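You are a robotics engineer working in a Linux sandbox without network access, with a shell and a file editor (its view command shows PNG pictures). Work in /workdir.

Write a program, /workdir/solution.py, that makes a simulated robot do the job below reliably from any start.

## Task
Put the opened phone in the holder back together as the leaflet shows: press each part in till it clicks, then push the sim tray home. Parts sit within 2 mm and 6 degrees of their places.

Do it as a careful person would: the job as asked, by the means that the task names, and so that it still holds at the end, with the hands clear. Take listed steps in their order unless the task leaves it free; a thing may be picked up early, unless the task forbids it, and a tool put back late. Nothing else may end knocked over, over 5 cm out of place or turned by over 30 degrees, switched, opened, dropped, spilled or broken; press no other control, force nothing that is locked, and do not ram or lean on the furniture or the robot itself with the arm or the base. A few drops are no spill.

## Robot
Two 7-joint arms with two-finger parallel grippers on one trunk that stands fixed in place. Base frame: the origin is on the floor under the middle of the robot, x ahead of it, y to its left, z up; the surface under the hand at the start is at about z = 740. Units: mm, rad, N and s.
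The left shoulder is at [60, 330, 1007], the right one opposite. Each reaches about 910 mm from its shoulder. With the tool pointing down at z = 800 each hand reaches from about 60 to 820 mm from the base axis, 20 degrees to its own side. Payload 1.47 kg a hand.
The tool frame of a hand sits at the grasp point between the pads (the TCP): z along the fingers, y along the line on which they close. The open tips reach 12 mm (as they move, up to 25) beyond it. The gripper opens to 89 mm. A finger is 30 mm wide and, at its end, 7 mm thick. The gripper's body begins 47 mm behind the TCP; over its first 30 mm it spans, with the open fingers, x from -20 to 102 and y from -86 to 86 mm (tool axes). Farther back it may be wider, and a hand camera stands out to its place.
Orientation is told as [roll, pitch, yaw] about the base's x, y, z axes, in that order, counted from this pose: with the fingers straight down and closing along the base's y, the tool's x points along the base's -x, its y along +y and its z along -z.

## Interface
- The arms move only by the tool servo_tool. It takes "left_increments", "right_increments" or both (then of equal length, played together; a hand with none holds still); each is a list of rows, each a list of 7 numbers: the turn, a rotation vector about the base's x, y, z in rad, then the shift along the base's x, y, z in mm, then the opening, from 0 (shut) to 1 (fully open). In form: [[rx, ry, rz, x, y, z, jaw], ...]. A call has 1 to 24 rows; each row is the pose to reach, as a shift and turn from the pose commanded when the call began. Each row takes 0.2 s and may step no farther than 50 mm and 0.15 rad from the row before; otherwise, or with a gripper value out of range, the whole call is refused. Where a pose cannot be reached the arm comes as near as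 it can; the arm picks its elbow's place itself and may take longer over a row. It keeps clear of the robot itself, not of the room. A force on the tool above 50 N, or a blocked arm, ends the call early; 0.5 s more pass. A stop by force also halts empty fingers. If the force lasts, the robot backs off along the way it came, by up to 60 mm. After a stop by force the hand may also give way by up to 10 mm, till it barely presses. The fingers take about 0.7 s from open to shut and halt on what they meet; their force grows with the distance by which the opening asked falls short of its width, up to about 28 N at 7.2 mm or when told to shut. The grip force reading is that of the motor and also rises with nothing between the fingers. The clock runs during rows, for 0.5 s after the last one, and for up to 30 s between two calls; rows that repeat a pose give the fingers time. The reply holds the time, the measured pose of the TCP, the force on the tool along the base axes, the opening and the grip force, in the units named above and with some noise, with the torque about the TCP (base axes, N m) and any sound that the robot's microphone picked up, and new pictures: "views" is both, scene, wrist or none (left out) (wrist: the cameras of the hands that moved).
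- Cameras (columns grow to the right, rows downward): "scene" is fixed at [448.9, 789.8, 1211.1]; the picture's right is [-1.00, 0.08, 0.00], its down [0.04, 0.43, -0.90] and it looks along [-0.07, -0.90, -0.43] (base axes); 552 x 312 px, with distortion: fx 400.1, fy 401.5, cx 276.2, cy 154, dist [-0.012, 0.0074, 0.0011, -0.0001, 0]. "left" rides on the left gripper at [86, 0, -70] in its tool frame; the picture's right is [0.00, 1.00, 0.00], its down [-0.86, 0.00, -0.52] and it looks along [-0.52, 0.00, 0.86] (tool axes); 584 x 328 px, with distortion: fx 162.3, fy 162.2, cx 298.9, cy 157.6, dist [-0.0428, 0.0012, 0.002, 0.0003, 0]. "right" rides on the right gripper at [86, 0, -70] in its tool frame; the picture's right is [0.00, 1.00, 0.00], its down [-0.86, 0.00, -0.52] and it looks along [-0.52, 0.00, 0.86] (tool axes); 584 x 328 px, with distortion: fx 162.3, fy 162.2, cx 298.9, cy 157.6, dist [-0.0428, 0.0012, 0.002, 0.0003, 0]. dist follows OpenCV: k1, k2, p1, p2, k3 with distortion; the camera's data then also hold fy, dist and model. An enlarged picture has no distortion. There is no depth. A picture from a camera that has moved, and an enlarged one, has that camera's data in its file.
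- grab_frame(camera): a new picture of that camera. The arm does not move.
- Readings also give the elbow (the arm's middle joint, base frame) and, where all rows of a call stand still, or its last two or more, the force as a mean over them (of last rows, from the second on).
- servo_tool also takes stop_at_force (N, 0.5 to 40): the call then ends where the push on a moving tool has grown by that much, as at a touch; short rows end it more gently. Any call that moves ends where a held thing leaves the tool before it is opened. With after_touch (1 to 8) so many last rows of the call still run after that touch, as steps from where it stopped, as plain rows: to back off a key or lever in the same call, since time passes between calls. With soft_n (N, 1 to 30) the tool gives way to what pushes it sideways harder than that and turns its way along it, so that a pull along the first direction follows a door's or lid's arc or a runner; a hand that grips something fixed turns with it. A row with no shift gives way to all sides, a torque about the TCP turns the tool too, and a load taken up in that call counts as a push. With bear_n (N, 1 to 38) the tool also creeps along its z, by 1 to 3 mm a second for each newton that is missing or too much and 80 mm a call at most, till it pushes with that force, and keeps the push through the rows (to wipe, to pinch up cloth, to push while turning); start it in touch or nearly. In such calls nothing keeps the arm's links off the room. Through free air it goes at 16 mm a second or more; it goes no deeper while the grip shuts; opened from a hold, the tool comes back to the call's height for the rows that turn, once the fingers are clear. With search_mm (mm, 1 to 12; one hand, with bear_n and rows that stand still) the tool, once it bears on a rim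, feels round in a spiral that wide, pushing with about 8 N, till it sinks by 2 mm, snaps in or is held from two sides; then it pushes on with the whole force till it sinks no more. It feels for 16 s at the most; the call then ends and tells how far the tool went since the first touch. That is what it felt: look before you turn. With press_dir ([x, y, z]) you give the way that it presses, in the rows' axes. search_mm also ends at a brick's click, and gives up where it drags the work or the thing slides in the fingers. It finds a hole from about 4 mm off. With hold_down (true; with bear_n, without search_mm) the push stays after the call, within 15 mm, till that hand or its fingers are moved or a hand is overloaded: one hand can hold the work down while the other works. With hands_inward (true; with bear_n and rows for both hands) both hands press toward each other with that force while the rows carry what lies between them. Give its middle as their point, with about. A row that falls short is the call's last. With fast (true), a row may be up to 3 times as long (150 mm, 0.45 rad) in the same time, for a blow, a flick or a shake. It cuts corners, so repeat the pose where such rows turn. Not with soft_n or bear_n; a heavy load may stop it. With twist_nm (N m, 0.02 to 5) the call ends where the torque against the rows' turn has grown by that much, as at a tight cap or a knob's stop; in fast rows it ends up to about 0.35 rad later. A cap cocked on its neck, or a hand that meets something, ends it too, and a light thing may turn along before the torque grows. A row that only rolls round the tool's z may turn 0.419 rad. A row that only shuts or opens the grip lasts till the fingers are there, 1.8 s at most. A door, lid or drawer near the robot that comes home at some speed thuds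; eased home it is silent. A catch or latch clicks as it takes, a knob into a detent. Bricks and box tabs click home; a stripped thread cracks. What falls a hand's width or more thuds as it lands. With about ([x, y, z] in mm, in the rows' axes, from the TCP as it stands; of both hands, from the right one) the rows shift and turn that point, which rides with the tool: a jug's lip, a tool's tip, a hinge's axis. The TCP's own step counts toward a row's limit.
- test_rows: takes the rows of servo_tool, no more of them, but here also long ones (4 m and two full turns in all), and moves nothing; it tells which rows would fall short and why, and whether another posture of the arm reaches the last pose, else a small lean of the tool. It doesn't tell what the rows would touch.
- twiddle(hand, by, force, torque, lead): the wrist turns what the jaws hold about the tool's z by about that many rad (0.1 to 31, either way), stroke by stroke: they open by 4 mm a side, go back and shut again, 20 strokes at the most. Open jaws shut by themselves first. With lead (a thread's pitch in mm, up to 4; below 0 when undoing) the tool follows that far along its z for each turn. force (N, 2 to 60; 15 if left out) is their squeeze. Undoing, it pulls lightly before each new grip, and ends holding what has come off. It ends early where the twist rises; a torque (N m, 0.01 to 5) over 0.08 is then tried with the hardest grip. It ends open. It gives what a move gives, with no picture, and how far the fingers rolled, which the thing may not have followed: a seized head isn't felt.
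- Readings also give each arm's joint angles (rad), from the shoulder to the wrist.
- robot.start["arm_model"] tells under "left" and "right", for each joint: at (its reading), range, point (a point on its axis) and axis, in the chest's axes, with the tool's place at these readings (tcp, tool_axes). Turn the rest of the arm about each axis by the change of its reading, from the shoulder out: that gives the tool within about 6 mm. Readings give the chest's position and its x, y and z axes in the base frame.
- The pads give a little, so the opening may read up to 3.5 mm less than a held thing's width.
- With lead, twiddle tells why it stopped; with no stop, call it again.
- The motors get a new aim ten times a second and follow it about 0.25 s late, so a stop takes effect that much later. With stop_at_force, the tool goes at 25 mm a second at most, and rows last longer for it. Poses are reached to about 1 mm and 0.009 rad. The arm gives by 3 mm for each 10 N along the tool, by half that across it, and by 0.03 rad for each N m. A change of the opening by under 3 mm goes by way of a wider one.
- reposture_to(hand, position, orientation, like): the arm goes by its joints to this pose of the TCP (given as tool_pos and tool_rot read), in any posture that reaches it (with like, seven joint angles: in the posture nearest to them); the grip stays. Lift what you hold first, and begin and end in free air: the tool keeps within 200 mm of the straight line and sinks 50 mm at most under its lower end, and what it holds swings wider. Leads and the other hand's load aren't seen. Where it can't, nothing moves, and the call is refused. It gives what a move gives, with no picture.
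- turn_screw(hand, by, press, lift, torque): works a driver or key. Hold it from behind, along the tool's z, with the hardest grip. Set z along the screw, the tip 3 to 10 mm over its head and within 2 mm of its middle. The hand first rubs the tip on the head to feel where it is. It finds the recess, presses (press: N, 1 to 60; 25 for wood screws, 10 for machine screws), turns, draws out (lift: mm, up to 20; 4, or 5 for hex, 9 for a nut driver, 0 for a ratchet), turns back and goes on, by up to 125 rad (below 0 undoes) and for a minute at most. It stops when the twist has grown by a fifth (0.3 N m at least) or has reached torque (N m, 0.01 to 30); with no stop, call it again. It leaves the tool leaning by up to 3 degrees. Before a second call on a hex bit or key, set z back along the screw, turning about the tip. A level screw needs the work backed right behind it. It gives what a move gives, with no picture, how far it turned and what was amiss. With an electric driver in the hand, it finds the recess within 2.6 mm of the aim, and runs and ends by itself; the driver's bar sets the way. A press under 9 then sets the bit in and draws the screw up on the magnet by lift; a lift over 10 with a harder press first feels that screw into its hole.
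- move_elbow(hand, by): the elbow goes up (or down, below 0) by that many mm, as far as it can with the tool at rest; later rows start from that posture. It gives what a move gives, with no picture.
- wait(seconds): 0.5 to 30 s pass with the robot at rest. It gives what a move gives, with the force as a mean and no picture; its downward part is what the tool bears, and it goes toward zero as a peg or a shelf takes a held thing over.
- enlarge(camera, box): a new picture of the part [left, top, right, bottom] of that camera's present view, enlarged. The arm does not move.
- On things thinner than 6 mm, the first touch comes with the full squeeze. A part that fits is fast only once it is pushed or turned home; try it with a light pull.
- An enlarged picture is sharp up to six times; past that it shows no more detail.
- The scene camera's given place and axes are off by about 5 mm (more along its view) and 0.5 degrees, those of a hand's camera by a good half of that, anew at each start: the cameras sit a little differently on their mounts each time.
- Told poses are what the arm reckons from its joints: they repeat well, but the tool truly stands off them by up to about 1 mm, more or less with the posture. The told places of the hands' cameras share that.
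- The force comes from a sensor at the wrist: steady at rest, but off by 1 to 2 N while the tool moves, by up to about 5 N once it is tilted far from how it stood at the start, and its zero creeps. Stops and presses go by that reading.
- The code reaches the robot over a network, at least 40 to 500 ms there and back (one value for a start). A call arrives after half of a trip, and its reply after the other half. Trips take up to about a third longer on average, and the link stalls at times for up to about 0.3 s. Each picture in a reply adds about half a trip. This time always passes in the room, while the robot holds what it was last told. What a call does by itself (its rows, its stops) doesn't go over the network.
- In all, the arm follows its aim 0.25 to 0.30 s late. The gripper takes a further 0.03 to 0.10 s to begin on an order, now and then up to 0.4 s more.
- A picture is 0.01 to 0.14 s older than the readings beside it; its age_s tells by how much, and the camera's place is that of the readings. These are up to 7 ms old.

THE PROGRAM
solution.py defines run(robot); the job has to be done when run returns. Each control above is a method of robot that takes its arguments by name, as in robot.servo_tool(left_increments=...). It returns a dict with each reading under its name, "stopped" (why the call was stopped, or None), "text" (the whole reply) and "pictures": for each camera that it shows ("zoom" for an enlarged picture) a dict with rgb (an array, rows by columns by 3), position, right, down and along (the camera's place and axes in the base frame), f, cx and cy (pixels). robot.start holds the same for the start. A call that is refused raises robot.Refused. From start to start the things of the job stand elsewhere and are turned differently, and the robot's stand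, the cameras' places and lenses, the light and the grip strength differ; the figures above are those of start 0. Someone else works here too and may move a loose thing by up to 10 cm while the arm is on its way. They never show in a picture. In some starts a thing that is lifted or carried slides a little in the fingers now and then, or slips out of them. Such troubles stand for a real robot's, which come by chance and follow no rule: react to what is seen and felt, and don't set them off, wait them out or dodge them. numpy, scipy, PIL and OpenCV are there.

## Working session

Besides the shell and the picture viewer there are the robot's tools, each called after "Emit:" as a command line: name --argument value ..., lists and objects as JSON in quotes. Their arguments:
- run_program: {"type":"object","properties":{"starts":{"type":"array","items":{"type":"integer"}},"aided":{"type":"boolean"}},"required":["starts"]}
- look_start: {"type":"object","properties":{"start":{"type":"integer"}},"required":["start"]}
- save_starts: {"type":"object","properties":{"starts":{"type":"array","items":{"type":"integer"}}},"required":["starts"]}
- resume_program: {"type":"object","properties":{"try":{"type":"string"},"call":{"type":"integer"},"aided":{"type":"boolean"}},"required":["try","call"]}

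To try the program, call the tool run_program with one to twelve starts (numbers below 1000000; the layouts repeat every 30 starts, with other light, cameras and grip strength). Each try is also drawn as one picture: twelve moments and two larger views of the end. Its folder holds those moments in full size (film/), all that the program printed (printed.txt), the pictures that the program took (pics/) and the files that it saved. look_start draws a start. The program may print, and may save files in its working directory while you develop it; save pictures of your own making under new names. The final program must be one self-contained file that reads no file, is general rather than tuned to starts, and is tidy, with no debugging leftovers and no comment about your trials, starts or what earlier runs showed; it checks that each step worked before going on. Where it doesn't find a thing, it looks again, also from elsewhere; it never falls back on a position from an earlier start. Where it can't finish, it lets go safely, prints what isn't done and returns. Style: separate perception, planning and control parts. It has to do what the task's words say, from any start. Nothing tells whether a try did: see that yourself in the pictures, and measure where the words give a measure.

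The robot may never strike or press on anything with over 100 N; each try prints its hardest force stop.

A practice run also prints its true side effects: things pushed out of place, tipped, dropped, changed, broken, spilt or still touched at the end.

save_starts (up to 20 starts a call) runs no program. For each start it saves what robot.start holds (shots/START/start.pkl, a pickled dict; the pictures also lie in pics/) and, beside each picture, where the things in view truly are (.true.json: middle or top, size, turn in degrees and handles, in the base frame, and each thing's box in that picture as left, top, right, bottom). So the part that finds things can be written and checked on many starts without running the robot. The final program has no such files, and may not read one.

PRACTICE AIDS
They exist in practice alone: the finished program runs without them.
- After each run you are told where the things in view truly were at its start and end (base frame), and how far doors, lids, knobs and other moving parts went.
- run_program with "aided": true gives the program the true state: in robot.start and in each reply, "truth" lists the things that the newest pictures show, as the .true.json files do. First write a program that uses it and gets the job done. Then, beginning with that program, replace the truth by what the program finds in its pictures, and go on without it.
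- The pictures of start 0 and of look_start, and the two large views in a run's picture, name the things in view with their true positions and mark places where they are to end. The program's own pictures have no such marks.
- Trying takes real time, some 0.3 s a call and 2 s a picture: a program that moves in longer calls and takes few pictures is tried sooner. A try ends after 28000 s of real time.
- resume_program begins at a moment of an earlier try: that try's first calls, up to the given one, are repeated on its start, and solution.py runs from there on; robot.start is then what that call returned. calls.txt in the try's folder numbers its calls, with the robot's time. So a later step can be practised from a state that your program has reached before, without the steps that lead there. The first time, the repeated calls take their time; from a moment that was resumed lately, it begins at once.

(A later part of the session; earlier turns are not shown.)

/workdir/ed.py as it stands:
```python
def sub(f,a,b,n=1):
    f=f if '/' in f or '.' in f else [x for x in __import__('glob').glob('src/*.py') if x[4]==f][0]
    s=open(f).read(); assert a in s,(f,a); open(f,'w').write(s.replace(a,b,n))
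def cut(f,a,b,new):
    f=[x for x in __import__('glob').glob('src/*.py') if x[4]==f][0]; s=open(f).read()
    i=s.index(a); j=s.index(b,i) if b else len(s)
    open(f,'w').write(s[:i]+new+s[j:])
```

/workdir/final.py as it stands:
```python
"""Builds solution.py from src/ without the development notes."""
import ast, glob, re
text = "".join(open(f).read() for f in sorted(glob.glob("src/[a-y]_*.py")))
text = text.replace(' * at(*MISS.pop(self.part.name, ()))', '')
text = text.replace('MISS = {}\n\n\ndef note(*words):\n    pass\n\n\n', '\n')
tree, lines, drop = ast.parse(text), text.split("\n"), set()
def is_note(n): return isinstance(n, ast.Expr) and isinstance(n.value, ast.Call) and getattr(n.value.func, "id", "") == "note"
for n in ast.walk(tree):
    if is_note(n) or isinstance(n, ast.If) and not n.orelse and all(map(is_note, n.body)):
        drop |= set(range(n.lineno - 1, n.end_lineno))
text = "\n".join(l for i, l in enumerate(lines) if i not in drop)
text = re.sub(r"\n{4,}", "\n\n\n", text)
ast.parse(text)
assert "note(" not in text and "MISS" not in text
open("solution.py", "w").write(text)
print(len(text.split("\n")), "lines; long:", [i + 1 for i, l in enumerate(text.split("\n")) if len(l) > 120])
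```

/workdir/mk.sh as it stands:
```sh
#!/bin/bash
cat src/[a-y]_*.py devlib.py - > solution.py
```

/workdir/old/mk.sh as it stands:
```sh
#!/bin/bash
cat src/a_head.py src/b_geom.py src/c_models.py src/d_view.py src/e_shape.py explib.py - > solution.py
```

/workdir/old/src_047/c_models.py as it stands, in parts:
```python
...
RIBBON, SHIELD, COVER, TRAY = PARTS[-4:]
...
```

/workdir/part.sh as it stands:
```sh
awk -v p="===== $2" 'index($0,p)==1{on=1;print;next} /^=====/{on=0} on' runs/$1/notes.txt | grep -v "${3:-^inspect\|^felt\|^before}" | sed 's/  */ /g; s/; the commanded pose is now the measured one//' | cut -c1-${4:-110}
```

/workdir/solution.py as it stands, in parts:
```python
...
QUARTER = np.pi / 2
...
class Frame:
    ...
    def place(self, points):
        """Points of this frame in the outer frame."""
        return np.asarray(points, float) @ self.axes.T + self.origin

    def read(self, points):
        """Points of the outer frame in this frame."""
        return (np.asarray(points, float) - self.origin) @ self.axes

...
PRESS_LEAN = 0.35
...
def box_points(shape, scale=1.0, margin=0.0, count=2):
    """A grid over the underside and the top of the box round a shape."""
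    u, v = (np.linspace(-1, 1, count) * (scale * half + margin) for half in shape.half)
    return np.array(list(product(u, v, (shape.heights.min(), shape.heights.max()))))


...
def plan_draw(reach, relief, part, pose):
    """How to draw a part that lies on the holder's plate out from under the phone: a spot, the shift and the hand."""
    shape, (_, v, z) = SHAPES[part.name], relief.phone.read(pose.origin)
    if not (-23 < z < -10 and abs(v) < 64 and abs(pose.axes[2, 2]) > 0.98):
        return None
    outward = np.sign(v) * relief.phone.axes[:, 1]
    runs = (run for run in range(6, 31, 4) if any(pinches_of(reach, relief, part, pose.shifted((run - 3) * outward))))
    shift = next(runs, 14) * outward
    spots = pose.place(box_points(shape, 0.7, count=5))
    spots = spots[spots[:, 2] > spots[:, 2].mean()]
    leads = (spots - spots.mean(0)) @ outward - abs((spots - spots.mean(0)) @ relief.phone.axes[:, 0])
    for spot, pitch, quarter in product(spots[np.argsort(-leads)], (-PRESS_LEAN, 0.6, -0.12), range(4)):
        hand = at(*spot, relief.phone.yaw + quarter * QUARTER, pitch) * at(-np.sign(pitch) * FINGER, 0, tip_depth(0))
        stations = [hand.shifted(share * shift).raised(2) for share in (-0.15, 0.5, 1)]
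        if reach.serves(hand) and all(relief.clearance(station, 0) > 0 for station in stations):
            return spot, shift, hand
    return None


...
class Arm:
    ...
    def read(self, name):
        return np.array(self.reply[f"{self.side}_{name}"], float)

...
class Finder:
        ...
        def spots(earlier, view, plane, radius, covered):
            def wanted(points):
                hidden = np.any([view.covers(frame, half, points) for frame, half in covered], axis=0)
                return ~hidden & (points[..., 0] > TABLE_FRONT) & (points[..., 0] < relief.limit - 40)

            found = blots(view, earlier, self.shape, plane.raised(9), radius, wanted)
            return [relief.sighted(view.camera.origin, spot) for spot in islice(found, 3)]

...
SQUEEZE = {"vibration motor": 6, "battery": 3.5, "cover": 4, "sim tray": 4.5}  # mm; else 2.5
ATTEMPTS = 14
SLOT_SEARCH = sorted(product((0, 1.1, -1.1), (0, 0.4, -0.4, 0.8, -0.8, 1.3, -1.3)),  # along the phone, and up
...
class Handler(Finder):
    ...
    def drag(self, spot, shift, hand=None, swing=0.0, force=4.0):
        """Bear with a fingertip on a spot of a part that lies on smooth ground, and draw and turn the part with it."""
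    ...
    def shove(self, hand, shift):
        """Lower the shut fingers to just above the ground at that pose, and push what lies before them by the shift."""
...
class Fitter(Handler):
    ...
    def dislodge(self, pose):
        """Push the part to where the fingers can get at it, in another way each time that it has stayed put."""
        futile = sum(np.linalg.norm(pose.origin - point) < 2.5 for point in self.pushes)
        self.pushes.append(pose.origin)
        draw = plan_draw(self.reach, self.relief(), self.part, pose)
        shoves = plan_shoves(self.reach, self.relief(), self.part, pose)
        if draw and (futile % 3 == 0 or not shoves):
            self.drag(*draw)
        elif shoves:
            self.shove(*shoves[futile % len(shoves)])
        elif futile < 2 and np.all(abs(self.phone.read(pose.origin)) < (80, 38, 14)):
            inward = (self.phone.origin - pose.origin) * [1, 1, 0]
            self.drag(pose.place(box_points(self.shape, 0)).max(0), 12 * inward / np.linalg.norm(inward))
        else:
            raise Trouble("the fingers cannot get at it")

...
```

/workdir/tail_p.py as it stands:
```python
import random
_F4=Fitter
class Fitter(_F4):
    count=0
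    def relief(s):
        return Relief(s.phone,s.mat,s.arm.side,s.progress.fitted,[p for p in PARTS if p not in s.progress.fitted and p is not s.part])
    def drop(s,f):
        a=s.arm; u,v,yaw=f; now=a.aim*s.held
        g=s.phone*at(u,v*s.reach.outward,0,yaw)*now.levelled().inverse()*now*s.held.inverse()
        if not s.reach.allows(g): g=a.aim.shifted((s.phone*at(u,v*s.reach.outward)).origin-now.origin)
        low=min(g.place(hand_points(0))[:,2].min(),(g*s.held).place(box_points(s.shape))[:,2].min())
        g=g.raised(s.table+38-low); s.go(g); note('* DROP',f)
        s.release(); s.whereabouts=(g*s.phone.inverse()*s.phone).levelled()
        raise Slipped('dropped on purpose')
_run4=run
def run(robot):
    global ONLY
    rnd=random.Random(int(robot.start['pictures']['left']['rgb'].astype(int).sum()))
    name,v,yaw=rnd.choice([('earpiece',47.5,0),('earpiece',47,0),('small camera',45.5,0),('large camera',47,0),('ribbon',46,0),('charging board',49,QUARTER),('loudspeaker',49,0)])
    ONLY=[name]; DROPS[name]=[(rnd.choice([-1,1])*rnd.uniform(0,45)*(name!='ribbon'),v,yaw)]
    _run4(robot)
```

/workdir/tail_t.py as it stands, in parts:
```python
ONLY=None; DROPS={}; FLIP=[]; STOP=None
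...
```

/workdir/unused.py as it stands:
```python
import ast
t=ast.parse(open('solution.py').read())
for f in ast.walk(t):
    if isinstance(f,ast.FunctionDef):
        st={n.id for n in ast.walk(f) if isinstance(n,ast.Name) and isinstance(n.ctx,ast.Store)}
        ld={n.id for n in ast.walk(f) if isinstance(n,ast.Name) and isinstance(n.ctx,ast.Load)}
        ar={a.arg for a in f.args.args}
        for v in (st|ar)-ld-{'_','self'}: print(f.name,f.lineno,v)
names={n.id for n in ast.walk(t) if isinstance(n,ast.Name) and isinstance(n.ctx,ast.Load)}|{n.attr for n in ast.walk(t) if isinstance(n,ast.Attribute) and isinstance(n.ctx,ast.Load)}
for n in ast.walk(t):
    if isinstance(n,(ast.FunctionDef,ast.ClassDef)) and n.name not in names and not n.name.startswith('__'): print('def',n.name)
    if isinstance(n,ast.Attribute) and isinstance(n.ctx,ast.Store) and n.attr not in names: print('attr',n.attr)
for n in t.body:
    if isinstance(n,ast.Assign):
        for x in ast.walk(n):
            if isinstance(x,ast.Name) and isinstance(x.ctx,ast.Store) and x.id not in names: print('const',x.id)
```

```bash
cd /workdir; for d in runs/070_*; do echo "== $d"; grep "=====\|\* found\|\* shoved\|\* dragged\|\* pinch [0-9]\|RETRY\|TROUBLE" $d/notes.txt | grep -v purpose | cut -c1-75 | head -9; done
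```

```text
== runs/070_start653
===== charging board 40/21s
* found [-7.5  53.97 11.07] tilt 0 err [-0.  1.  0.] true tilt 0 59s
* dragged 4.00 [ 0. 10.  0.] 0.00 [1.5 0.9 0.9] False
* found [-7.3  60.77 11.03] tilt 0 err [-0.  0.  0.] true tilt 0 85s
* pinch 8 48.00 [603.18 -77.32 773.96  87.68] to None
* found [-103.05  258.65    5.76] tilt 0 err [ 0.  0. -0.] true tilt 0 114s
* pinch 23 48.00 [498.94 109.44 768.69 179.32] to [ 544.5  -144.83  770.21 
== runs/070_start654
===== earpiece 48/22s
* found [-19.14  47.06  11.52] tilt 0 err [-0.  0.  1.] true tilt 0 59s
* pinch 3 30.00 [540.54 103.05 778.06  90.11] to [631.4   41.54 770.5    0.
* dragged 4 [-0.85  2.59 -0.  ] -1.41 [-0.1 -0.5  1. ] False
== runs/070_start655
===== ribbon 49/23s
* found [-0.89 46.91 10.39] tilt 0 err [-0. -0.  0.] true tilt 0 63s
* dragged 4.00 [ 0.06 18.    0.  ] 0.00 [ 0.  -0.9  0.3] False
* found [-0.9  49.67 10.12] tilt 0 err [-0. -0. -0.] true tilt 0 89s
* dragged 4.00 [ 0.06 18.    0.  ] 0.00 [ 0.  -0.6  0.8] False
* found [-0.8  51.85  9.99] tilt 0 err [ 0. -0. -0.] true tilt 0 113s
* dragged 4.00 [ 0.05 14.    0.  ] 0.00 [-0.5 -1.2  0.7] False
* found [-0.12 64.77  9.23] tilt 38 err [-0.  1.  1.] true tilt 38 132s
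* shoved [-99.     0.31   0.  ] [-99.32  -0.04  -0.3 ] [-0.3 -1.   0.8]
== runs/070_start656
===== ribbon 54/26s
* found [-1.38 46.06 10.51] tilt 0 err [-0.  0. -0.] true tilt 0 66s
* dragged 4.00 [ 0.03 18.    0.  ] 0.00 [0.  0.2 0.1] False
* found [-1.34 48.05 10.26] tilt 0 err [-0.  0. -0.] true tilt 0 92s
* dragged 4.00 [ 0.03 18.    0.  ] 0.00 [ 0.   0.1 -0.3] False
* found [-0.95 49.88 10.27] tilt 0 err [ 0.  0. -0.] true tilt 0 118s
* dragged 4.00 [ 0.02 14.    0.  ] 0.00 [-0.2  1.1  0.1] False
* found [-0.35 64.68  9.16] tilt 38 err [-0.  1.  1.] true tilt 38 141s
* shoved [-99.   -0.1  -0. ] [-98.7  -0.3   0. ] [ 0.4  0.5 -0.2]
== runs/070_start657
===== earpiece 40/19s
* found [-34.02  48.05  11.58] tilt 0 err [-0.  0.  0.] true tilt 0 52s
* pinch 3 30.00 [625.72 101.52 777.56  89.58] to [731.27  41.21 769.93   0.
== runs/070_start658
===== earpiece 42/21s
* found [28.84 49.16 10.95] tilt 0 err [-1. -1.  1.] true tilt 0 58s
* dragged 4.00 [ 0.05 14.    0.  ] 0.00 [-0.1  0.1  0. ] False
* found [29.22 67.8   6.81] tilt 41 err [-0. -2.  1.] true tilt 42 97s
* pinch 20 48.00 [489.1  -75.24 772.58  88.56] to [ 530.74 -160.47  770.92 
== runs/070_start659
===== large camera 47/22s
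* found [-24.49  46.78  11.95] tilt 0 err [-1.  1. -2.] true tilt 0 58s
* pinch 6 10.00 [584.     8.38 773.25  93.91] to [675.22 -23.22 767.82   0.
== runs/070_start660
===== ribbon 45/22s
RETRY it left the fingers
* found [ -0.56 154.01   4.67] tilt 2 err [ 0. -1.  1.] true tilt 2 51s
* pinch 66 48.02 [ 422.13   63.33  768.21 -134.76] to [446.64 -46.33 774.82
== runs/070_start661
===== earpiece 48/21s
* found [-1.16 47.41 10.93] tilt 0 err [-0. -0. -0.] true tilt 0 63s
* dragged 4.00 [ 0.03 14.    0.  ] 0.00 [-0.1  0.6  2.8] False
* found [-0.83 57.29 11.27] tilt 0 err [ 0. -1.  0.] true tilt 0 90s
* dragged 4.00 [0.01 6.   0.  ] 0.00 [0.3 1.  0.5] False
* found [-0.8  61.14 11.49] tilt 5 err [0. 0. 0.] true tilt 0 115s
* pinch 8 48.10 [607.88 -27.47 776.17  87.61] to [ 681.47 -108.96  770.1   
* dragged 4 [-0.15 -0.22 -0.  ] 3.83 [0.5 0.8 2.3] False
== runs/070_start662
===== large camera 42/20s
* found [31.41 47.63 12.29] tilt 0 err [ 1. -1.  1.] true tilt 0 54s
* pinch 18 10.00 [641.2    7.84 776.45 -88.26] to [676.08 -24.75 770.68  -0
```

```bash
cd /workdir && ./part.sh 069_start643 loudspeaker | grep -v "^suspect\|^hunt\|^mat\|^confirm\|^overview" | cut -c1-120 | sed -n 4,44p; ./part.sh 069_start648 ribbon | grep "\* found\|\* shoved\|\* dragged" | cut -c1-70 | head -16
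```

```text
RETRY dropped on purpose
in phone loudspeaker [-3.4 2.3 -0.1 -3.7 -2.7 -4.1] s0.32 c0.91 #75
blot 0.77 [550.81 57.66 748.92]
blot 0.23 [560.57 18.1 748.92]
* both loudspeaker [545.7 66.3 774.4 1.4] s0.86 c1.00 34.49 0.03
* found [-64.8 15.63 36.74] tilt 0 err [1. 0. 1.] true tilt 2 509s
* pinch 130 48.00 [545.53 74.93 801.35 91.36] to [545.08 27.49 770.12 0.05]
* pinch short by -0.25 slack 2.15
grip 18.80 7.9 48
 ! heard: pop
approach loudspeaker [ 1.2 -2.3 -1.7 -0. 0. 0.2] s0.30 c0.90 [-0.67 0.92 1.09] #81
approach loudspeaker [ 0.3 -2.5 -0.6 -0. -0. -0. ] s0.28 c0.90 [-0.77 0.89 1.12] #82
approach loudspeaker [-1.3 -2.2 1.4 -0. 0. 0.2] s0.32 c0.90 [-0.87 0.87 1.15] #83
approach loudspeaker [-0.9 -2.2 1. -0. 0. 0.2] s0.30 c0.87 [-0.96 0.85 1.18] #84
approach loudspeaker [-1. -1.9 1.4 -0. 0. -0. ] s0.29 c0.86 [-1.04 0.84 1.2 ] #85
in hand loudspeaker [ 0.5 4.6 -0. -4.8 1.4 0.5] s0.56 c1.00 #86
down True [ 0.35 0.51 -0. ] 10.82
down True [-0.15 -0.49 -0. ] 10.81
down True [-0.15 -0.39 -0. ] 10.91
down True [ 0.15 0.61 -0. ] 10.71
in phone loudspeaker [6.2 3.4 0.2 5. 7.3 6.7] s0.68 c1.00 #87
 ! heard: snap
* dragged 4 [-6.2 -3.37 -0. ] -6.74 [2.2 1.5 2.6] False
in phone loudspeaker [ 4.1 2.9 0.2 -0.4 5.5 3.5] s0.67 c1.00 #88
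* dragged 4 [-4.13 -2.93 -0. ] -3.48 [2. 1.6 2.3] False
in phone loudspeaker [ 1.5 1.3 0.2 10.1 1.2 1.2] s0.73 c1.00 #89
* dragged 5 [-1.51 -1.28 -0. ] -1.17 [1.1 1.9 3.1] False
in phone loudspeaker [ 1. -0. 0.2 8.2 2.8 0.7] s0.68 c1.00 #90
press 3 6.98 1
press 5 6.97 1
press 9 6.88 1
press 3 1.69 1
press 5 1.59 1
press 9 1.09 1
press 3 3.87 1
press 5 3.37 1
press 9 1.07 1
press 3 1.94 1
press 5 1.94 1
press 9 1.84 1
press 3 -1.26 1
* found [ 1.22 31.43 37.35] tilt 0 err [0. 0. 1.] true tilt 2 542s
* found [ 0.62 30.3 37.33] tilt 48 err [-0. -0. 1.] true tilt 42 575s
* shoved [-24. -0.11 -0. ] [-23.49 0.16 0.52] [ 0.1 -0.2 -0.2]
* found [-3.13 30.85 33.75] tilt 180 err [ 7. 1. -0.] true tilt 31 643
* dragged 4.00 [ 1.28 -11.93 -0. ] 0.00 [ 0.4 -0.2 0.9] False
* found [-9. 22.91 34.71] tilt 180 err [0. 1. 1.] true tilt 0 722s
* shoved [9.84 9.96 0. ] [10.2 10.6 -0.1] [ 0.4 -0.1 0. ]
* found [-8.72 23.14 34.7 ] tilt 0 err [ 1. -0. 1.] true tilt 0 752s
* shoved [-0.29 14. 0. ] [-0.8 11.4 2.3] [ 1.2 -4.3 1.4]
* found [-9.12 29.3 34.9 ] tilt 17 err [ 0. -0. 1.] true tilt 18 772s
* shoved [-19. -0.08 -0. ] [-19. -0.9 0.9] [ 0.3 -0.2 -0.4]
* found [-11.02 29.03 35.28] tilt 0 err [0. 1. 1.] true tilt 7 791s
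* found [-11.17 27.96 34.68] tilt 0 err [0. 1. 1.] true tilt 0 867s
* shoved [-9.96 9.84 0. ] [-9.6 10. -0.2] [0.2 0.2 0.1]
* found [-12.01 28.37 35.14] tilt 0 err [ 0. -0. 1.] true tilt 0 930s
* found [-11.54 26.75 35.18] tilt 0 err [-0. 0. 1.] true tilt 0 952s
```

```bash
cd /workdir && python - <<'E'
from ed import *
sub('g','''    leads = (spots - spots.mean(0)) @ outward - abs((spots - spots.mean(0)) @ relief.phone.axes[:, 0])
    for spot, pitch, quarter in product(spots[np.argsort(-leads)], (-PRESS_LEAN, 0.6, -0.12), range(4)):
''','''    spots = spots[np.argsort(np.linalg.norm(spots - spots.mean(0), axis=1))]
    for spot, pitch, quarter in product(spots, (-PRESS_LEAN, 0.6, -0.12), range(4)):
''')
sub('j','''        if draw and (futile % 3 == 0 or not shoves):
            self.drag(*draw)
        elif shoves:
            self.shove(*shoves[futile % len(shoves)])
        elif futile < 2 and np.all(abs(self.phone.read(pose.origin)) < (80, 38, 14)):
            inward = (self.phone.origin - pose.origin) * [1, 1, 0]
            self.drag(pose.place(box_points(self.shape, 0)).max(0), 12 * inward / np.linalg.norm(inward))
        else:
''','''        inside = np.all(abs(self.phone.read(pose.origin)) < (80, 38, 14))
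        if draw and (futile % 3 == 0 or not shoves):
            self.drag(*draw)
        elif inside and futile < 2 and (self.part is RIBBON or not shoves):  # the ribbon is too thin to be shoved
            inward = (self.phone.origin - pose.origin) * [1, 1, 0]
            self.drag(pose.place(box_points(self.shape, 0)).max(0), 12 * inward / np.linalg.norm(inward))
        elif shoves:
            self.shove(*shoves[futile % len(shoves)])
        else:
''')
sub('j','ATTEMPTS = 14','ATTEMPTS = 18')
s=open('tail_p.py').read()
a=s.index("    name,v,yaw="); b=s.index("    _run4(robot)")
s=s[:a]+'''    k=rnd.random()
    if k<.5: ONLY=['main board','charging board','battery','ribbon']; DROPS['ribbon']=[(rnd.uniform(-20,0),rnd.choice([1,1,-1])*rnd.uniform(22,31),rnd.uniform(-.1,.1))]
    elif k<.75: ONLY=['main board','shield']; DROPS['shield']=[(rnd.uniform(-35,35),rnd.uniform(55,58),rnd.choice([-1,1])*QUARTER)]
    else:
        name=rnd.choice(['ribbon','earpiece']); ONLY=[name]; DROPS[name]=[(rnd.uniform(-45,45)*(name!='ribbon'),46.5,0)]
'''+s[b:]
open('tail_p.py','w').write(s)
E
(cat tail_t.py tail_p.py; echo "LIMIT=540") | ./mk.sh; python -c "import ast;ast.parse(open('solution.py').read())"
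```

```text
(no output)
```

Emit:
run_program --starts '[663,664,665,666,667,668,669,670,671,672]' --aided true

```text
start 663: the program ran to its end; ended at 563 s after 313 calls; force stops 0; side effects: none; picture: runs/071_start663/film.png
truly, at the start (base frame, mm): loaded sim tray middle [363.0, -233.0, 755.0], turned -77.0 degrees; green main board middle [629.0, 203.0, 755.0], turned -106.0 degrees; large silver camera middle [610.0, 136.0, 757.0], turned -106.0 degrees; small gold camera middle [594.0, 83.0, 756.0], turned -106.0 degrees; black earpiece middle [536.0, 100.0, 756.0], turned -106.0 degrees; round vibration motor middle [479.0, 117.0, 756.0], turned -106.0 degrees; blue charging board middle [514.0, 237.0, 756.0], turned -106.0 degrees; grey loudspeaker middle [494.0, 170.0, 756.0], turned -106.0 degrees; silver phone battery middle [506.0, -204.0, 756.0], turned -77.0 degrees; orange ribbon link middle [566.0, 201.0, 754.0], turned -16.0 degrees; black board shield middle [421.0, -224.0, 755.0], turned -77.0 degrees; teal back cover middle [477.0, -334.0, 759.0], turned -77.0 degrees; opened teal phone middle [510.0, -50.0, 772.0], turned -90.0 degrees; blue large parts mat middle [465.0, -283.0, 750.0], turned -77.0 degrees; blue small parts mat middle [556.0, 167.0, 747.0], turned -106.0 degrees
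truly, at the end (base frame, mm): loaded sim tray middle [363.0, -233.0, 755.0], turned -77.0 degrees; green main board middle [558.0, -60.0, 773.0], turned -90.0 degrees; large silver camera middle [610.0, 136.0, 757.0], turned -106.0 degrees; small gold camera middle [594.0, 83.0, 756.0], turned -106.0 degrees; black earpiece middle [536.0, 100.0, 756.0], turned -106.0 degrees; round vibration motor middle [479.0, 117.0, 756.0], turned -106.0 degrees; blue charging board middle [445.0, -45.0, 772.0], turned -90.0 degrees; grey loudspeaker middle [494.0, 170.0, 756.0], turned -106.0 degrees; silver phone battery middle [498.0, -50.0, 772.0], turned -90.0 degrees; orange ribbon link middle [497.0, -45.0, 774.0], turned -90.0 degrees; black board shield middle [421.0, -224.0, 755.0], turned -77.0 degrees; teal back cover middle [477.0, -334.0, 759.0], turned -77.0 degrees; blue large parts mat middle [465.0, -283.0, 750.0], turned -77.0 degrees; blue small parts mat middle [556.0, 167.0, 747.0], turned -106.0 degrees; opened teal phone middle [510.0, -50.0, 772.0], turned -90.0 degrees
FAILED []
real 322 s

start 664: the program ran to its end; ended at 535 s after 309 calls; force stops 0; side effects: none; picture: runs/071_start664/film.png
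truly, at the start (base frame, mm): loaded sim tray middle [528.0, -232.0, 755.0], turned -89.0 degrees; green main board middle [684.0, 164.0, 755.0], turned -89.0 degrees; large silver camera middle [684.0, 94.0, 757.0], turned -89.0 degrees; small gold camera middle [685.0, 39.0, 756.0], turned -89.0 degrees; blue charging board middle [564.0, 163.0, 756.0], turned -89.0 degrees; grey loudspeaker middle [564.0, 93.0, 756.0], turned -89.0 degrees; silver phone battery middle [674.0, -234.0, 756.0], turned -89.0 degrees; orange ribbon link middle [624.0, 144.0, 754.0], turned 1.0 degrees; black board shield middle [586.0, -235.0, 755.0], turned -89.0 degrees; teal back cover middle [618.0, -355.0, 759.0], turned -89.0 degrees; opened teal phone middle [560.0, -100.0, 772.0], turned -90.0 degrees; blue small parts mat middle [624.0, 109.0, 747.0], turned -89.0 degrees; blue large parts mat middle [617.0, -303.0, 750.0], turned -89.0 degrees
truly, at the end (base frame, mm): loaded sim tray middle [528.0, -232.0, 755.0], turned -89.0 degrees; green main board middle [608.0, -110.0, 773.0], turned -90.0 degrees; large silver camera middle [684.0, 94.0, 757.0], turned -89.0 degrees; small gold camera middle [685.0, 39.0, 756.0], turned -89.0 degrees; black earpiece middle [625.0, 39.0, 756.0], turned -89.0 degrees; blue charging board middle [495.0, -95.0, 772.0], turned -90.0 degrees; grey loudspeaker middle [564.0, 93.0, 756.0], turned -89.0 degrees; silver phone battery middle [548.0, -100.0, 772.0], turned -90.0 degrees; orange ribbon link middle [547.0, -95.0, 774.0], turned -90.0 degrees; black board shield middle [586.0, -235.0, 755.0], turned -89.0 degrees; teal back cover middle [618.0, -355.0, 759.0], turned -89.0 degrees; blue large parts mat middle [617.0, -303.0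, 750.0], turned -89.0 degrees; opened teal phone middle [560.0, -100.0, 772.0], turned -90.0 degrees; blue small parts mat middle [624.0, 109.0, 747.0], turned -89.0 degrees; phone leaflet middle [886.0, -173.0, 873.0], turned -86.0 degrees
FAILED []
real 302 s

start 665: the program ran to its end; ended at 974 s after 533 calls; force stops 0; side effects: sp flex is still touched; picture: runs/071_start665/film.png
truly, at the start (base frame, mm): loaded sim tray middle [499.0, -191.0, 755.0], turned -111.0 degrees; green main board middle [684.0, 204.0, 755.0], turned -120.0 degrees; large silver camera middle [649.0, 143.0, 757.0], turned -120.0 degrees; small gold camera middle [621.0, 95.0, 756.0], turned -120.0 degrees; black earpiece middle [569.0, 125.0, 756.0], turned -120.0 degrees; round vibration motor middle [517.0, 155.0, 756.0], turned -120.0 degrees; blue charging board middle [579.0, 263.0, 756.0], turned -120.0 degrees; grey loudspeaker middle [545.0, 203.0, 756.0], turned -120.0 degrees; silver phone battery middle [634.0, -246.0, 756.0], turned -111.0 degrees; orange ribbon link middle [622.0, 216.0, 754.0], turned -30.0 degrees; black board shield middle [552.0, -215.0, 755.0], turned -111.0 degrees; teal back cover middle [538.0, -338.0, 759.0], turned -111.0 degrees; opened teal phone middle [510.0, -50.0, 772.0], turned -90.0 degrees; blue large parts mat middle [556.0, -290.0, 750.0], turned -111.0 degrees; blue small parts mat middle [604.0, 186.0, 747.0], turned -120.0 degrees; phone leaflet middle [859.0, -65.0, 873.0], turned -90.0 degrees
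truly, at the end (base frame, mm): loaded sim tray middle [499.0, -191.0, 755.0], turned -111.0 degrees; green main board middle [684.0, 204.0, 755.0], turned -120.0 degrees; large silver camera middle [649.0, 143.0, 757.0], turned -120.0 degrees; small gold camera middle [621.0, 95.0, 756.0], turned -120.0 degrees; black earpiece middle [569.0, 125.0, 756.0], turned -120.0 degrees; round vibration motor middle [517.0, 155.0, 756.0], turned -120.0 degrees; blue charging board middle [579.0, 263.0, 756.0], turned -120.0 degrees; grey loudspeaker middle [545.0, 203.0, 756.0], turned -120.0 degrees; silver phone battery middle [634.0, -246.0, 756.0], turned -111.0 degrees; orange ribbon link middle [498.0, -46.0, 774.0], turned 90.0 degrees; black board shield middle [552.0, -215.0, 755.0], turned -111.0 degrees; teal back cover middle [538.0, -338.0, 759.0], turned -111.0 degrees; opened teal phone middle [510.0, -50.0, 772.0], turned -90.0 degrees; blue large parts mat middle [556.0, -290.0, 750.0], turned -111.0 degrees; blue small parts mat middle [604.0, 186.0, 747.0], turned -120.0 degrees; phone leaflet middle [859.0, -65.0, 873.0], turned -90.0 degrees
FAILED ['TIME UP']
real 542 s

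start 666: the program ran to its end; ended at 492 s after 265 calls; force stops 0; side effects: none; picture: runs/071_start666/film.png
truly, at the start (base frame, mm): loaded sim tray middle [417.0, -297.0, 755.0], turned -58.0 degrees; green main board middle [640.0, 216.0, 755.0], turned -86.0 degrees; large silver camera middle [645.0, 146.0, 757.0], turned -86.0 degrees; small gold camera middle [650.0, 92.0, 756.0], turned -86.0 degrees; black earpiece middle [590.0, 87.0, 756.0], turned -86.0 degrees; blue charging board middle [520.0, 207.0, 756.0], turned -86.0 degrees; grey loudspeaker middle [526.0, 137.0, 756.0], turned -86.0 degrees; silver phone battery middle [543.0, -223.0, 756.0], turned -58.0 degrees; orange ribbon link middle [582.0, 192.0, 754.0], turned 4.0 degrees; black board shield middle [468.0, -270.0, 755.0], turned -58.0 degrees; teal back cover middle [557.0, -356.0, 759.0], turned -58.0 degrees; opened teal phone middle [510.0, -50.0, 772.0], turned -90.0 degrees; blue small parts mat middle [584.0, 157.0, 747.0], turned -86.0 degrees; blue large parts mat middle [530.0, -312.0, 750.0], turned -58.0 degrees
truly, at the end (base frame, mm): loaded sim tray middle [417.0, -297.0, 755.0], turned -58.0 degrees; green main board middle [557.0, -60.0, 773.0], turned -90.0 degrees; large silver camera middle [645.0, 146.0, 757.0], turned -86.0 degrees; black earpiece middle [590.0, 87.0, 756.0], turned -86.0 degrees; blue charging board middle [444.0, -46.0, 772.0], turned -90.0 degrees; grey loudspeaker middle [526.0, 137.0, 756.0], turned -86.0 degrees; silver phone battery middle [497.0, -50.0, 772.0], turned -90.0 degrees; orange ribbon link middle [497.0, -46.0, 774.0], turned -89.0 degrees; black board shield middle [468.0, -270.0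, 755.0], turned -58.0 degrees; teal back cover middle [557.0, -356.0, 759.0], turned -58.0 degrees; blue large parts mat middle [530.0, -312.0, 750.0], turned -58.0 degrees; blue small parts mat middle [584.0, 157.0, 747.0], turned -86.0 degrees; opened teal phone middle [510.0, -50.0, 772.0], turned -90.0 degrees
FAILED []
real 275 s

start 667: the program ran to its end; ended at 758 s after 314 calls; force stops 0; side effects: none; picture: runs/071_start667/film.png
truly, at the start (base frame, mm): loaded sim tray middle [500.0, -274.0, 755.0], turned -94.0 degrees; green main board middle [638.0, 153.0, 755.0], turned -93.0 degrees; large silver camera middle [635.0, 83.0, 757.0], turned -93.0 degrees; small gold camera middle [632.0, 28.0, 756.0], turned -93.0 degrees; black earpiece middle [572.0, 31.0, 756.0], turned -93.0 degrees; blue charging board middle [519.0, 159.0, 756.0], turned -93.0 degrees; grey loudspeaker middle [515.0, 90.0, 756.0], turned -93.0 degrees; silver phone battery middle [645.0, -289.0, 756.0], turned -94.0 degrees; orange ribbon link middle [577.0, 136.0, 754.0], turned -3.0 degrees; black board shield middle [557.0, -282.0, 755.0], turned -94.0 degrees; teal back cover middle [579.0, -404.0, 759.0], turned -94.0 degrees; opened teal phone middle [610.0, -100.0, 772.0], turned -90.0 degrees; blue large parts mat middle [582.0, -352.0, 750.0], turned -94.0 degrees; blue small parts mat middle [576.0, 101.0, 747.0], turned -93.0 degrees
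truly, at the end (base frame, mm): loaded sim tray middle [500.0, -274.0, 755.0], turned -94.0 degrees; green main board middle [638.0, 153.0, 755.0], turned -93.0 degrees; large silver camera middle [635.0, 83.0, 757.0], turned -93.0 degrees; small gold camera middle [632.0, 28.0, 756.0], turned -93.0 degrees; black earpiece middle [615.0, -63.0, 751.0], turned -87.0 degrees; round vibration motor middle [512.0, 35.0, 756.0], turned -93.0 degrees; blue charging board middle [519.0, 159.0, 756.0], turned -93.0 degrees; grey loudspeaker middle [515.0, 90.0, 756.0], turned -93.0 degrees; silver phone battery middle [645.0, -289.0, 756.0], turned -94.0 degrees; orange ribbon link middle [577.0, 136.0, 754.0], turned -3.0 degrees; black board shield middle [557.0, -282.0, 755.0], turned -94.0 degrees; teal back cover middle [579.0, -404.0, 759.0], turned -94.0 degrees; blue large parts mat middle [582.0, -352.0, 750.0], turned -94.0 degrees; opened teal phone middle [610.0, -100.0, 772.0], turned -90.0 degrees; blue small parts mat middle [576.0, 101.0, 747.0], turned -93.0 degrees; phone leaflet middle [881.0, -11.0, 873.0], turned -102.0 degrees
FAILED ['TIME UP']
real 540 s

start 668: the program ran to its end; ended at 416 s after 235 calls; force stops 0; side effects: none; picture: runs/071_start668/film.png
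truly, at the start (base frame, mm): loaded sim tray middle [538.0, -231.0, 755.0], turned -99.0 degrees; green main board middle [634.0, 193.0, 755.0], turned -116.0 degrees; large silver camera middle [604.0, 130.0, 757.0], turned -116.0 degrees; small gold camera middle [580.0, 80.0, 756.0], turned -116.0 degrees; black earpiece middle [526.0, 106.0, 756.0], turned -116.0 degrees; blue charging board middle [526.0, 245.0, 756.0], turned -116.0 degrees; grey loudspeaker middle [496.0, 182.0, 756.0], turned -116.0 degrees; silver phone battery middle [681.0, -259.0, 756.0], turned -99.0 degrees; orange ribbon link middle [571.0, 201.0, 754.0], turned -26.0 degrees; black board shield middle [594.0, -245.0, 755.0], turned -99.0 degrees; teal back cover middle [604.0, -368.0, 759.0], turned -99.0 degrees; opened teal phone middle [560.0, -50.0, 772.0], turned -90.0 degrees; blue large parts mat middle [613.0, -317.0, 750.0], turned -99.0 degrees; blue small parts mat middle [556.0, 170.0, 747.0], turned -116.0 degrees
truly, at the end (base frame, mm): loaded sim tray middle [538.0, -231.0, 755.0], turned -99.0 degrees; green main board middle [608.0, -60.0, 773.0], turned -89.0 degrees; large silver camera middle [604.0, 130.0, 757.0], turned -116.0 degrees; small gold camera middle [580.0, 80.0, 756.0], turned -116.0 degrees; black earpiece middle [526.0, 106.0, 756.0], turned -116.0 degrees; blue charging board middle [495.0, -45.0, 772.0], turned -91.0 degrees; grey loudspeaker middle [496.0, 182.0, 756.0], turned -116.0 degrees; silver phone battery middle [548.0, -50.0, 772.0], turned -90.0 degrees; orange ribbon link middle [547.0, -45.0, 774.0], turned -91.0 degrees; black board shield middle [594.0, -245.0, 755.0], turned -99.0 degrees; teal back cover middle [604.0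, -368.0, 759.0], turned -99.0 degrees; blue large parts mat middle [613.0, -317.0, 750.0], turned -99.0 degrees; blue small parts mat middle [556.0, 170.0, 747.0], turned -116.0 degrees; opened teal phone middle [560.0, -50.0, 772.0], turned -90.0 degrees
FAILED []
real 237 s

start 669: the program ran to its end; ended at 325 s after 161 calls; force stops 0; side effects: none; picture: runs/071_start669/film.png
truly, at the start (base frame, mm): loaded sim tray middle [496.0, -307.0, 755.0], turned -74.0 degrees; green main board middle [642.0, 189.0, 755.0], turned -63.0 degrees; large silver camera middle [673.0, 127.0, 757.0], turned -63.0 degrees; blue charging board middle [535.0, 135.0, 756.0], turned -63.0 degrees; grey loudspeaker middle [567.0, 72.0, 756.0], turned -63.0 degrees; silver phone battery middle [638.0, -271.0, 756.0], turned -74.0 degrees; orange ribbon link middle [597.0, 144.0, 754.0], turned 27.0 degrees; black board shield middle [553.0, -295.0, 755.0], turned -74.0 degrees; teal back cover middle [614.0, -402.0, 759.0], turned -74.0 degrees; opened teal phone middle [560.0, -150.0, 772.0], turned -90.0 degrees; blue small parts mat middle [613.0, 113.0, 747.0], turned -63.0 degrees
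truly, at the end (base frame, mm): loaded sim tray middle [496.0, -307.0, 755.0], turned -74.0 degrees; green main board middle [608.0, -160.0, 773.0], turned -90.0 degrees; large silver camera middle [673.0, 127.0, 757.0], turned -63.0 degrees; blue charging board middle [535.0, 135.0, 756.0], turned -63.0 degrees; grey loudspeaker middle [567.0, 72.0, 756.0], turned -63.0 degrees; silver phone battery middle [638.0, -271.0, 756.0], turned -74.0 degrees; orange ribbon link middle [597.0, 144.0, 754.0], turned 27.0 degrees; black board shield middle [607.0, -160.0, 775.0], turned -90.0 degrees; teal back cover middle [614.0, -402.0, 759.0], turned -74.0 degrees; blue large parts mat middle [600.0, -352.0, 750.0], turned -74.0 degrees; opened teal phone middle [560.0, -150.0, 772.0], turned -90.0 degrees; blue small parts mat middle [613.0, 113.0, 747.0], turned -63.0 degrees
FAILED []
real 178 s

start 670: the program ran to its end; ended at 444 s after 241 calls; force stops 0; side effects: none; picture: runs/071_start670/film.png
truly, at the start (base frame, mm): loaded sim tray middle [494.0, -186.0, 755.0], turned -91.0 degrees; green main board middle [566.0, 208.0, 755.0], turned -80.0 degrees; large silver camera middle [577.0, 139.0, 757.0], turned -80.0 degrees; small gold camera middle [587.0, 85.0, 756.0], turned -80.0 degrees; black earpiece middle [528.0, 75.0, 756.0], turned -80.0 degrees; blue charging board middle [447.0, 188.0, 756.0], turned -80.0 degrees; grey loudspeaker middle [459.0, 119.0, 756.0], turned -80.0 degrees; silver phone battery middle [640.0, -192.0, 756.0], turned -91.0 degrees; orange ribbon link middle [510.0, 178.0, 754.0], turned 10.0 degrees; black board shield middle [552.0, -191.0, 755.0], turned -91.0 degrees; teal back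 cover middle [580.0, -311.0, 759.0], turned -91.0 degrees; opened teal phone middle [560.0, -50.0, 772.0], turned -90.0 degrees; blue small parts mat middle [516.0, 144.0, 747.0], turned -80.0 degrees; blue large parts mat middle [581.0, -259.0, 750.0], turned -91.0 degrees; phone leaflet middle [857.0, -135.0, 873.0], turned -89.0 degrees
truly, at the end (base frame, mm): loaded sim tray middle [494.0, -186.0, 755.0], turned -91.0 degrees; green main board middle [608.0, -60.0, 773.0], turned -90.0 degrees; large silver camera middle [577.0, 139.0, 757.0], turned -80.0 degrees; small gold camera middle [587.0, 85.0, 756.0], turned -80.0 degrees; black earpiece middle [528.0, 75.0, 756.0], turned -80.0 degrees; blue charging board middle [495.0, -45.0, 772.0], turned -90.0 degrees; grey loudspeaker middle [459.0, 119.0, 756.0], turned -80.0 degrees; silver phone battery middle [548.0, -50.0, 772.0], turned -90.0 degrees; orange ribbon link middle [547.0, -45.0, 774.0], turned -90.0 degrees; black board shield middle [552.0, -191.0, 755.0], turned -91.0 degrees; teal back cover middle [580.0, -311.0, 759.0], turned -91.0 degrees; blue large parts mat middle [581.0, -259.0, 750.0], turned -91.0 degrees; blue small parts mat middle [516.0, 144.0, 747.0], turned -80.0 degrees; opened teal phone middle [560.0, -50.0, 772.0], turned -90.0 degrees; phone leaflet middle [857.0, -135.0, 873.0], turned -89.0 degrees
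FAILED []
real 251 s

start 671: the program ran to its end; ended at 235 s after 118 calls; force stops 0; side effects: none; picture: runs/071_start671/film.png
truly, at the start (base frame, mm): loaded sim tray middle [548.0, -181.0, 755.0], turned -86.0 degrees; green main board middle [679.0, 177.0, 755.0], turned -119.0 degrees; large silver camera middle [645.0, 116.0, 757.0], turned -119.0 degrees; small gold camera middle [619.0, 68.0, 756.0], turned -119.0 degrees; black earpiece middle [566.0, 97.0, 756.0], turned -119.0 degrees; blue charging board middle [575.0, 236.0, 756.0], turned -119.0 degrees; grey loudspeaker middle [541.0, 174.0, 756.0], turned -119.0 degrees; silver phone battery middle [693.0, -176.0, 756.0], turned -86.0 degrees; orange ribbon link middle [617.0, 189.0, 754.0], turned -29.0 degrees; black board shield middle [606.0, -181.0, 755.0], turned -86.0 degrees; teal back cover middle [643.0, -299.0, 759.0], turned -86.0 degrees; opened teal phone middle [560.0, -50.0, 772.0], turned -90.0 degrees; blue small parts mat middle [600.0, 158.0, 747.0], turned -119.0 degrees; blue large parts mat middle [640.0, -247.0, 750.0], turned -86.0 degrees
truly, at the end (base frame, mm): loaded sim tray middle [548.0, -181.0, 755.0], turned -86.0 degrees; green main board middle [679.0, 177.0, 755.0], turned -119.0 degrees; large silver camera middle [645.0, 116.0, 757.0], turned -119.0 degrees; small gold camera middle [619.0, 68.0, 756.0], turned -119.0 degrees; black earpiece middle [631.0, -59.0, 772.0], turned -89.0 degrees; round vibration motor middle [514.0, 126.0, 756.0], turned -119.0 degrees; blue charging board middle [575.0, 236.0, 756.0], turned -119.0 degrees; silver phone battery middle [693.0, -176.0, 756.0], turned -86.0 degrees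; orange ribbon link middle [617.0, 189.0, 754.0], turned -29.0 degrees; black board shield middle [606.0, -181.0, 755.0], turned -86.0 degrees; teal back cover middle [643.0, -299.0, 759.0], turned -86.0 degrees; blue large parts mat middle [640.0, -247.0, 750.0], turned -86.0 degrees; blue small parts mat middle [600.0, 158.0, 747.0], turned -119.0 degrees; opened teal phone middle [560.0, -50.0, 772.0], turned -90.0 degrees
FAILED []
real 135 s

start 672: the program ran to its end; ended at 282 s after 150 calls; force stops 0; side effects: none; picture: runs/071_start672/film.png
truly, at the start (base frame, mm): loaded sim tray middle [592.0, -266.0, 755.0], turned -85.0 degrees; green main board middle [762.0, 177.0, 755.0], turned -112.0 degrees; large silver camera middle [737.0, 112.0, 757.0], turned -112.0 degrees; small gold camera middle [716.0, 61.0, 756.0], turned -112.0 degrees; black earpiece middle [661.0, 83.0, 756.0], turned -112.0 degrees; blue charging board middle [651.0, 222.0, 756.0], turned -112.0 degrees; grey loudspeaker middle [625.0, 156.0, 756.0], turned -112.0 degrees; silver phone battery middle [738.0, -258.0, 756.0], turned -85.0 degrees; orange ribbon link middle [699.0, 181.0, 754.0], turned -22.0 degrees; black board shield middle [651.0, -265.0, 755.0], turned -85.0 degrees; teal back cover middle [690.0, -382.0, 759.0], turned -85.0 degrees; opened teal phone middle [660.0, -100.0, 772.0], turned -90.0 degrees; blue large parts mat middle [686.0, -330.0, 750.0], turned -85.0 degrees
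truly, at the end (base frame, mm): loaded sim tray middle [592.0, -266.0, 755.0], turned -85.0 degrees; green main board middle [762.0, 177.0, 755.0], turned -112.0 degrees; large silver camera middle [737.0, 112.0, 757.0], turned -112.0 degrees; small gold camera middle [716.0, 61.0, 756.0], turned -112.0 degrees; black earpiece middle [661.0, 83.0, 756.0], turned -112.0 degrees; round vibration motor middle [605.0, 105.0, 756.0], turned -112.0 degrees; blue charging board middle [651.0, 222.0, 756.0], turned -112.0 degrees; grey loudspeaker middle [625.0, 156.0, 756.0], turned -112.0 degrees; silver phone battery middle [738.0, -258.0, 756.0], turned -85.0 degrees; orange ribbon link middle [647.0, -96.0, 774.0], turned -90.0 degrees; black board shield middle [651.0, -265.0, 755.0], turned -85.0 degrees; teal back cover middle [690.0, -382.0, 759.0], turned -85.0 degrees; blue large parts mat middle [686.0, -330.0, 750.0], turned -85.0 degrees; blue small parts mat middle [686.0, 148.0, 747.0], turned -112.0 degrees; opened teal phone middle [660.0, -100.0, 772.0], turned -90.0 degrees
FAILED []
real 171 s
```

```bash
cd /workdir; cp old/final_068.py solution.py; python dd.py 071 -v | grep -v easy | cut -c1-200
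```

```text
## 071_start663
  ribbon None D f0 p <y in the fingers> f0 dr <e into its place> p <y in the fingers> dr p slip p dr
## 071_start664
  ribbon None D f0 p <y in the fingers> f0 p <y in the fingers> f0 p <y in the fingers> f0 dr f0 p
## 071_start665
  ribbon None D f0 dr f30 p slip f26 sh f0 p <t does not click> dr <t does not click> f1 dr dr <t does not click> dr dr dr <t does not click> <t does not click> f0 p dr dr <t does not click> <t does n
## 071_start666
  ribbon None D f3 p <y in the fingers> f2 p <y in the fingers> f1 p
## 071_start667
  earpiece None D < is out of reach> f0 <cannot get at it> f0 <cannot get at it> f0 <cannot get at it>
## 071_start668
  ribbon None D f0 p
## 071_start669
  shield None D f0 p
## 071_start670
  ribbon None D f4 p p dr
## 071_start671
  earpiece None D f0 dr f0 p
## 071_start672
  ribbon None D f0 dr f173 p lay f0 p
```

```bash
cd /workdir && python final.py && python unused.py; cp solution.py old/final_072.py; rm -rf old/src_072; cp -r src old/src_072; diff old/final_068.py solution.py | grep -c '^[<>]'
```

```text
1954 lines; long: []
43
```

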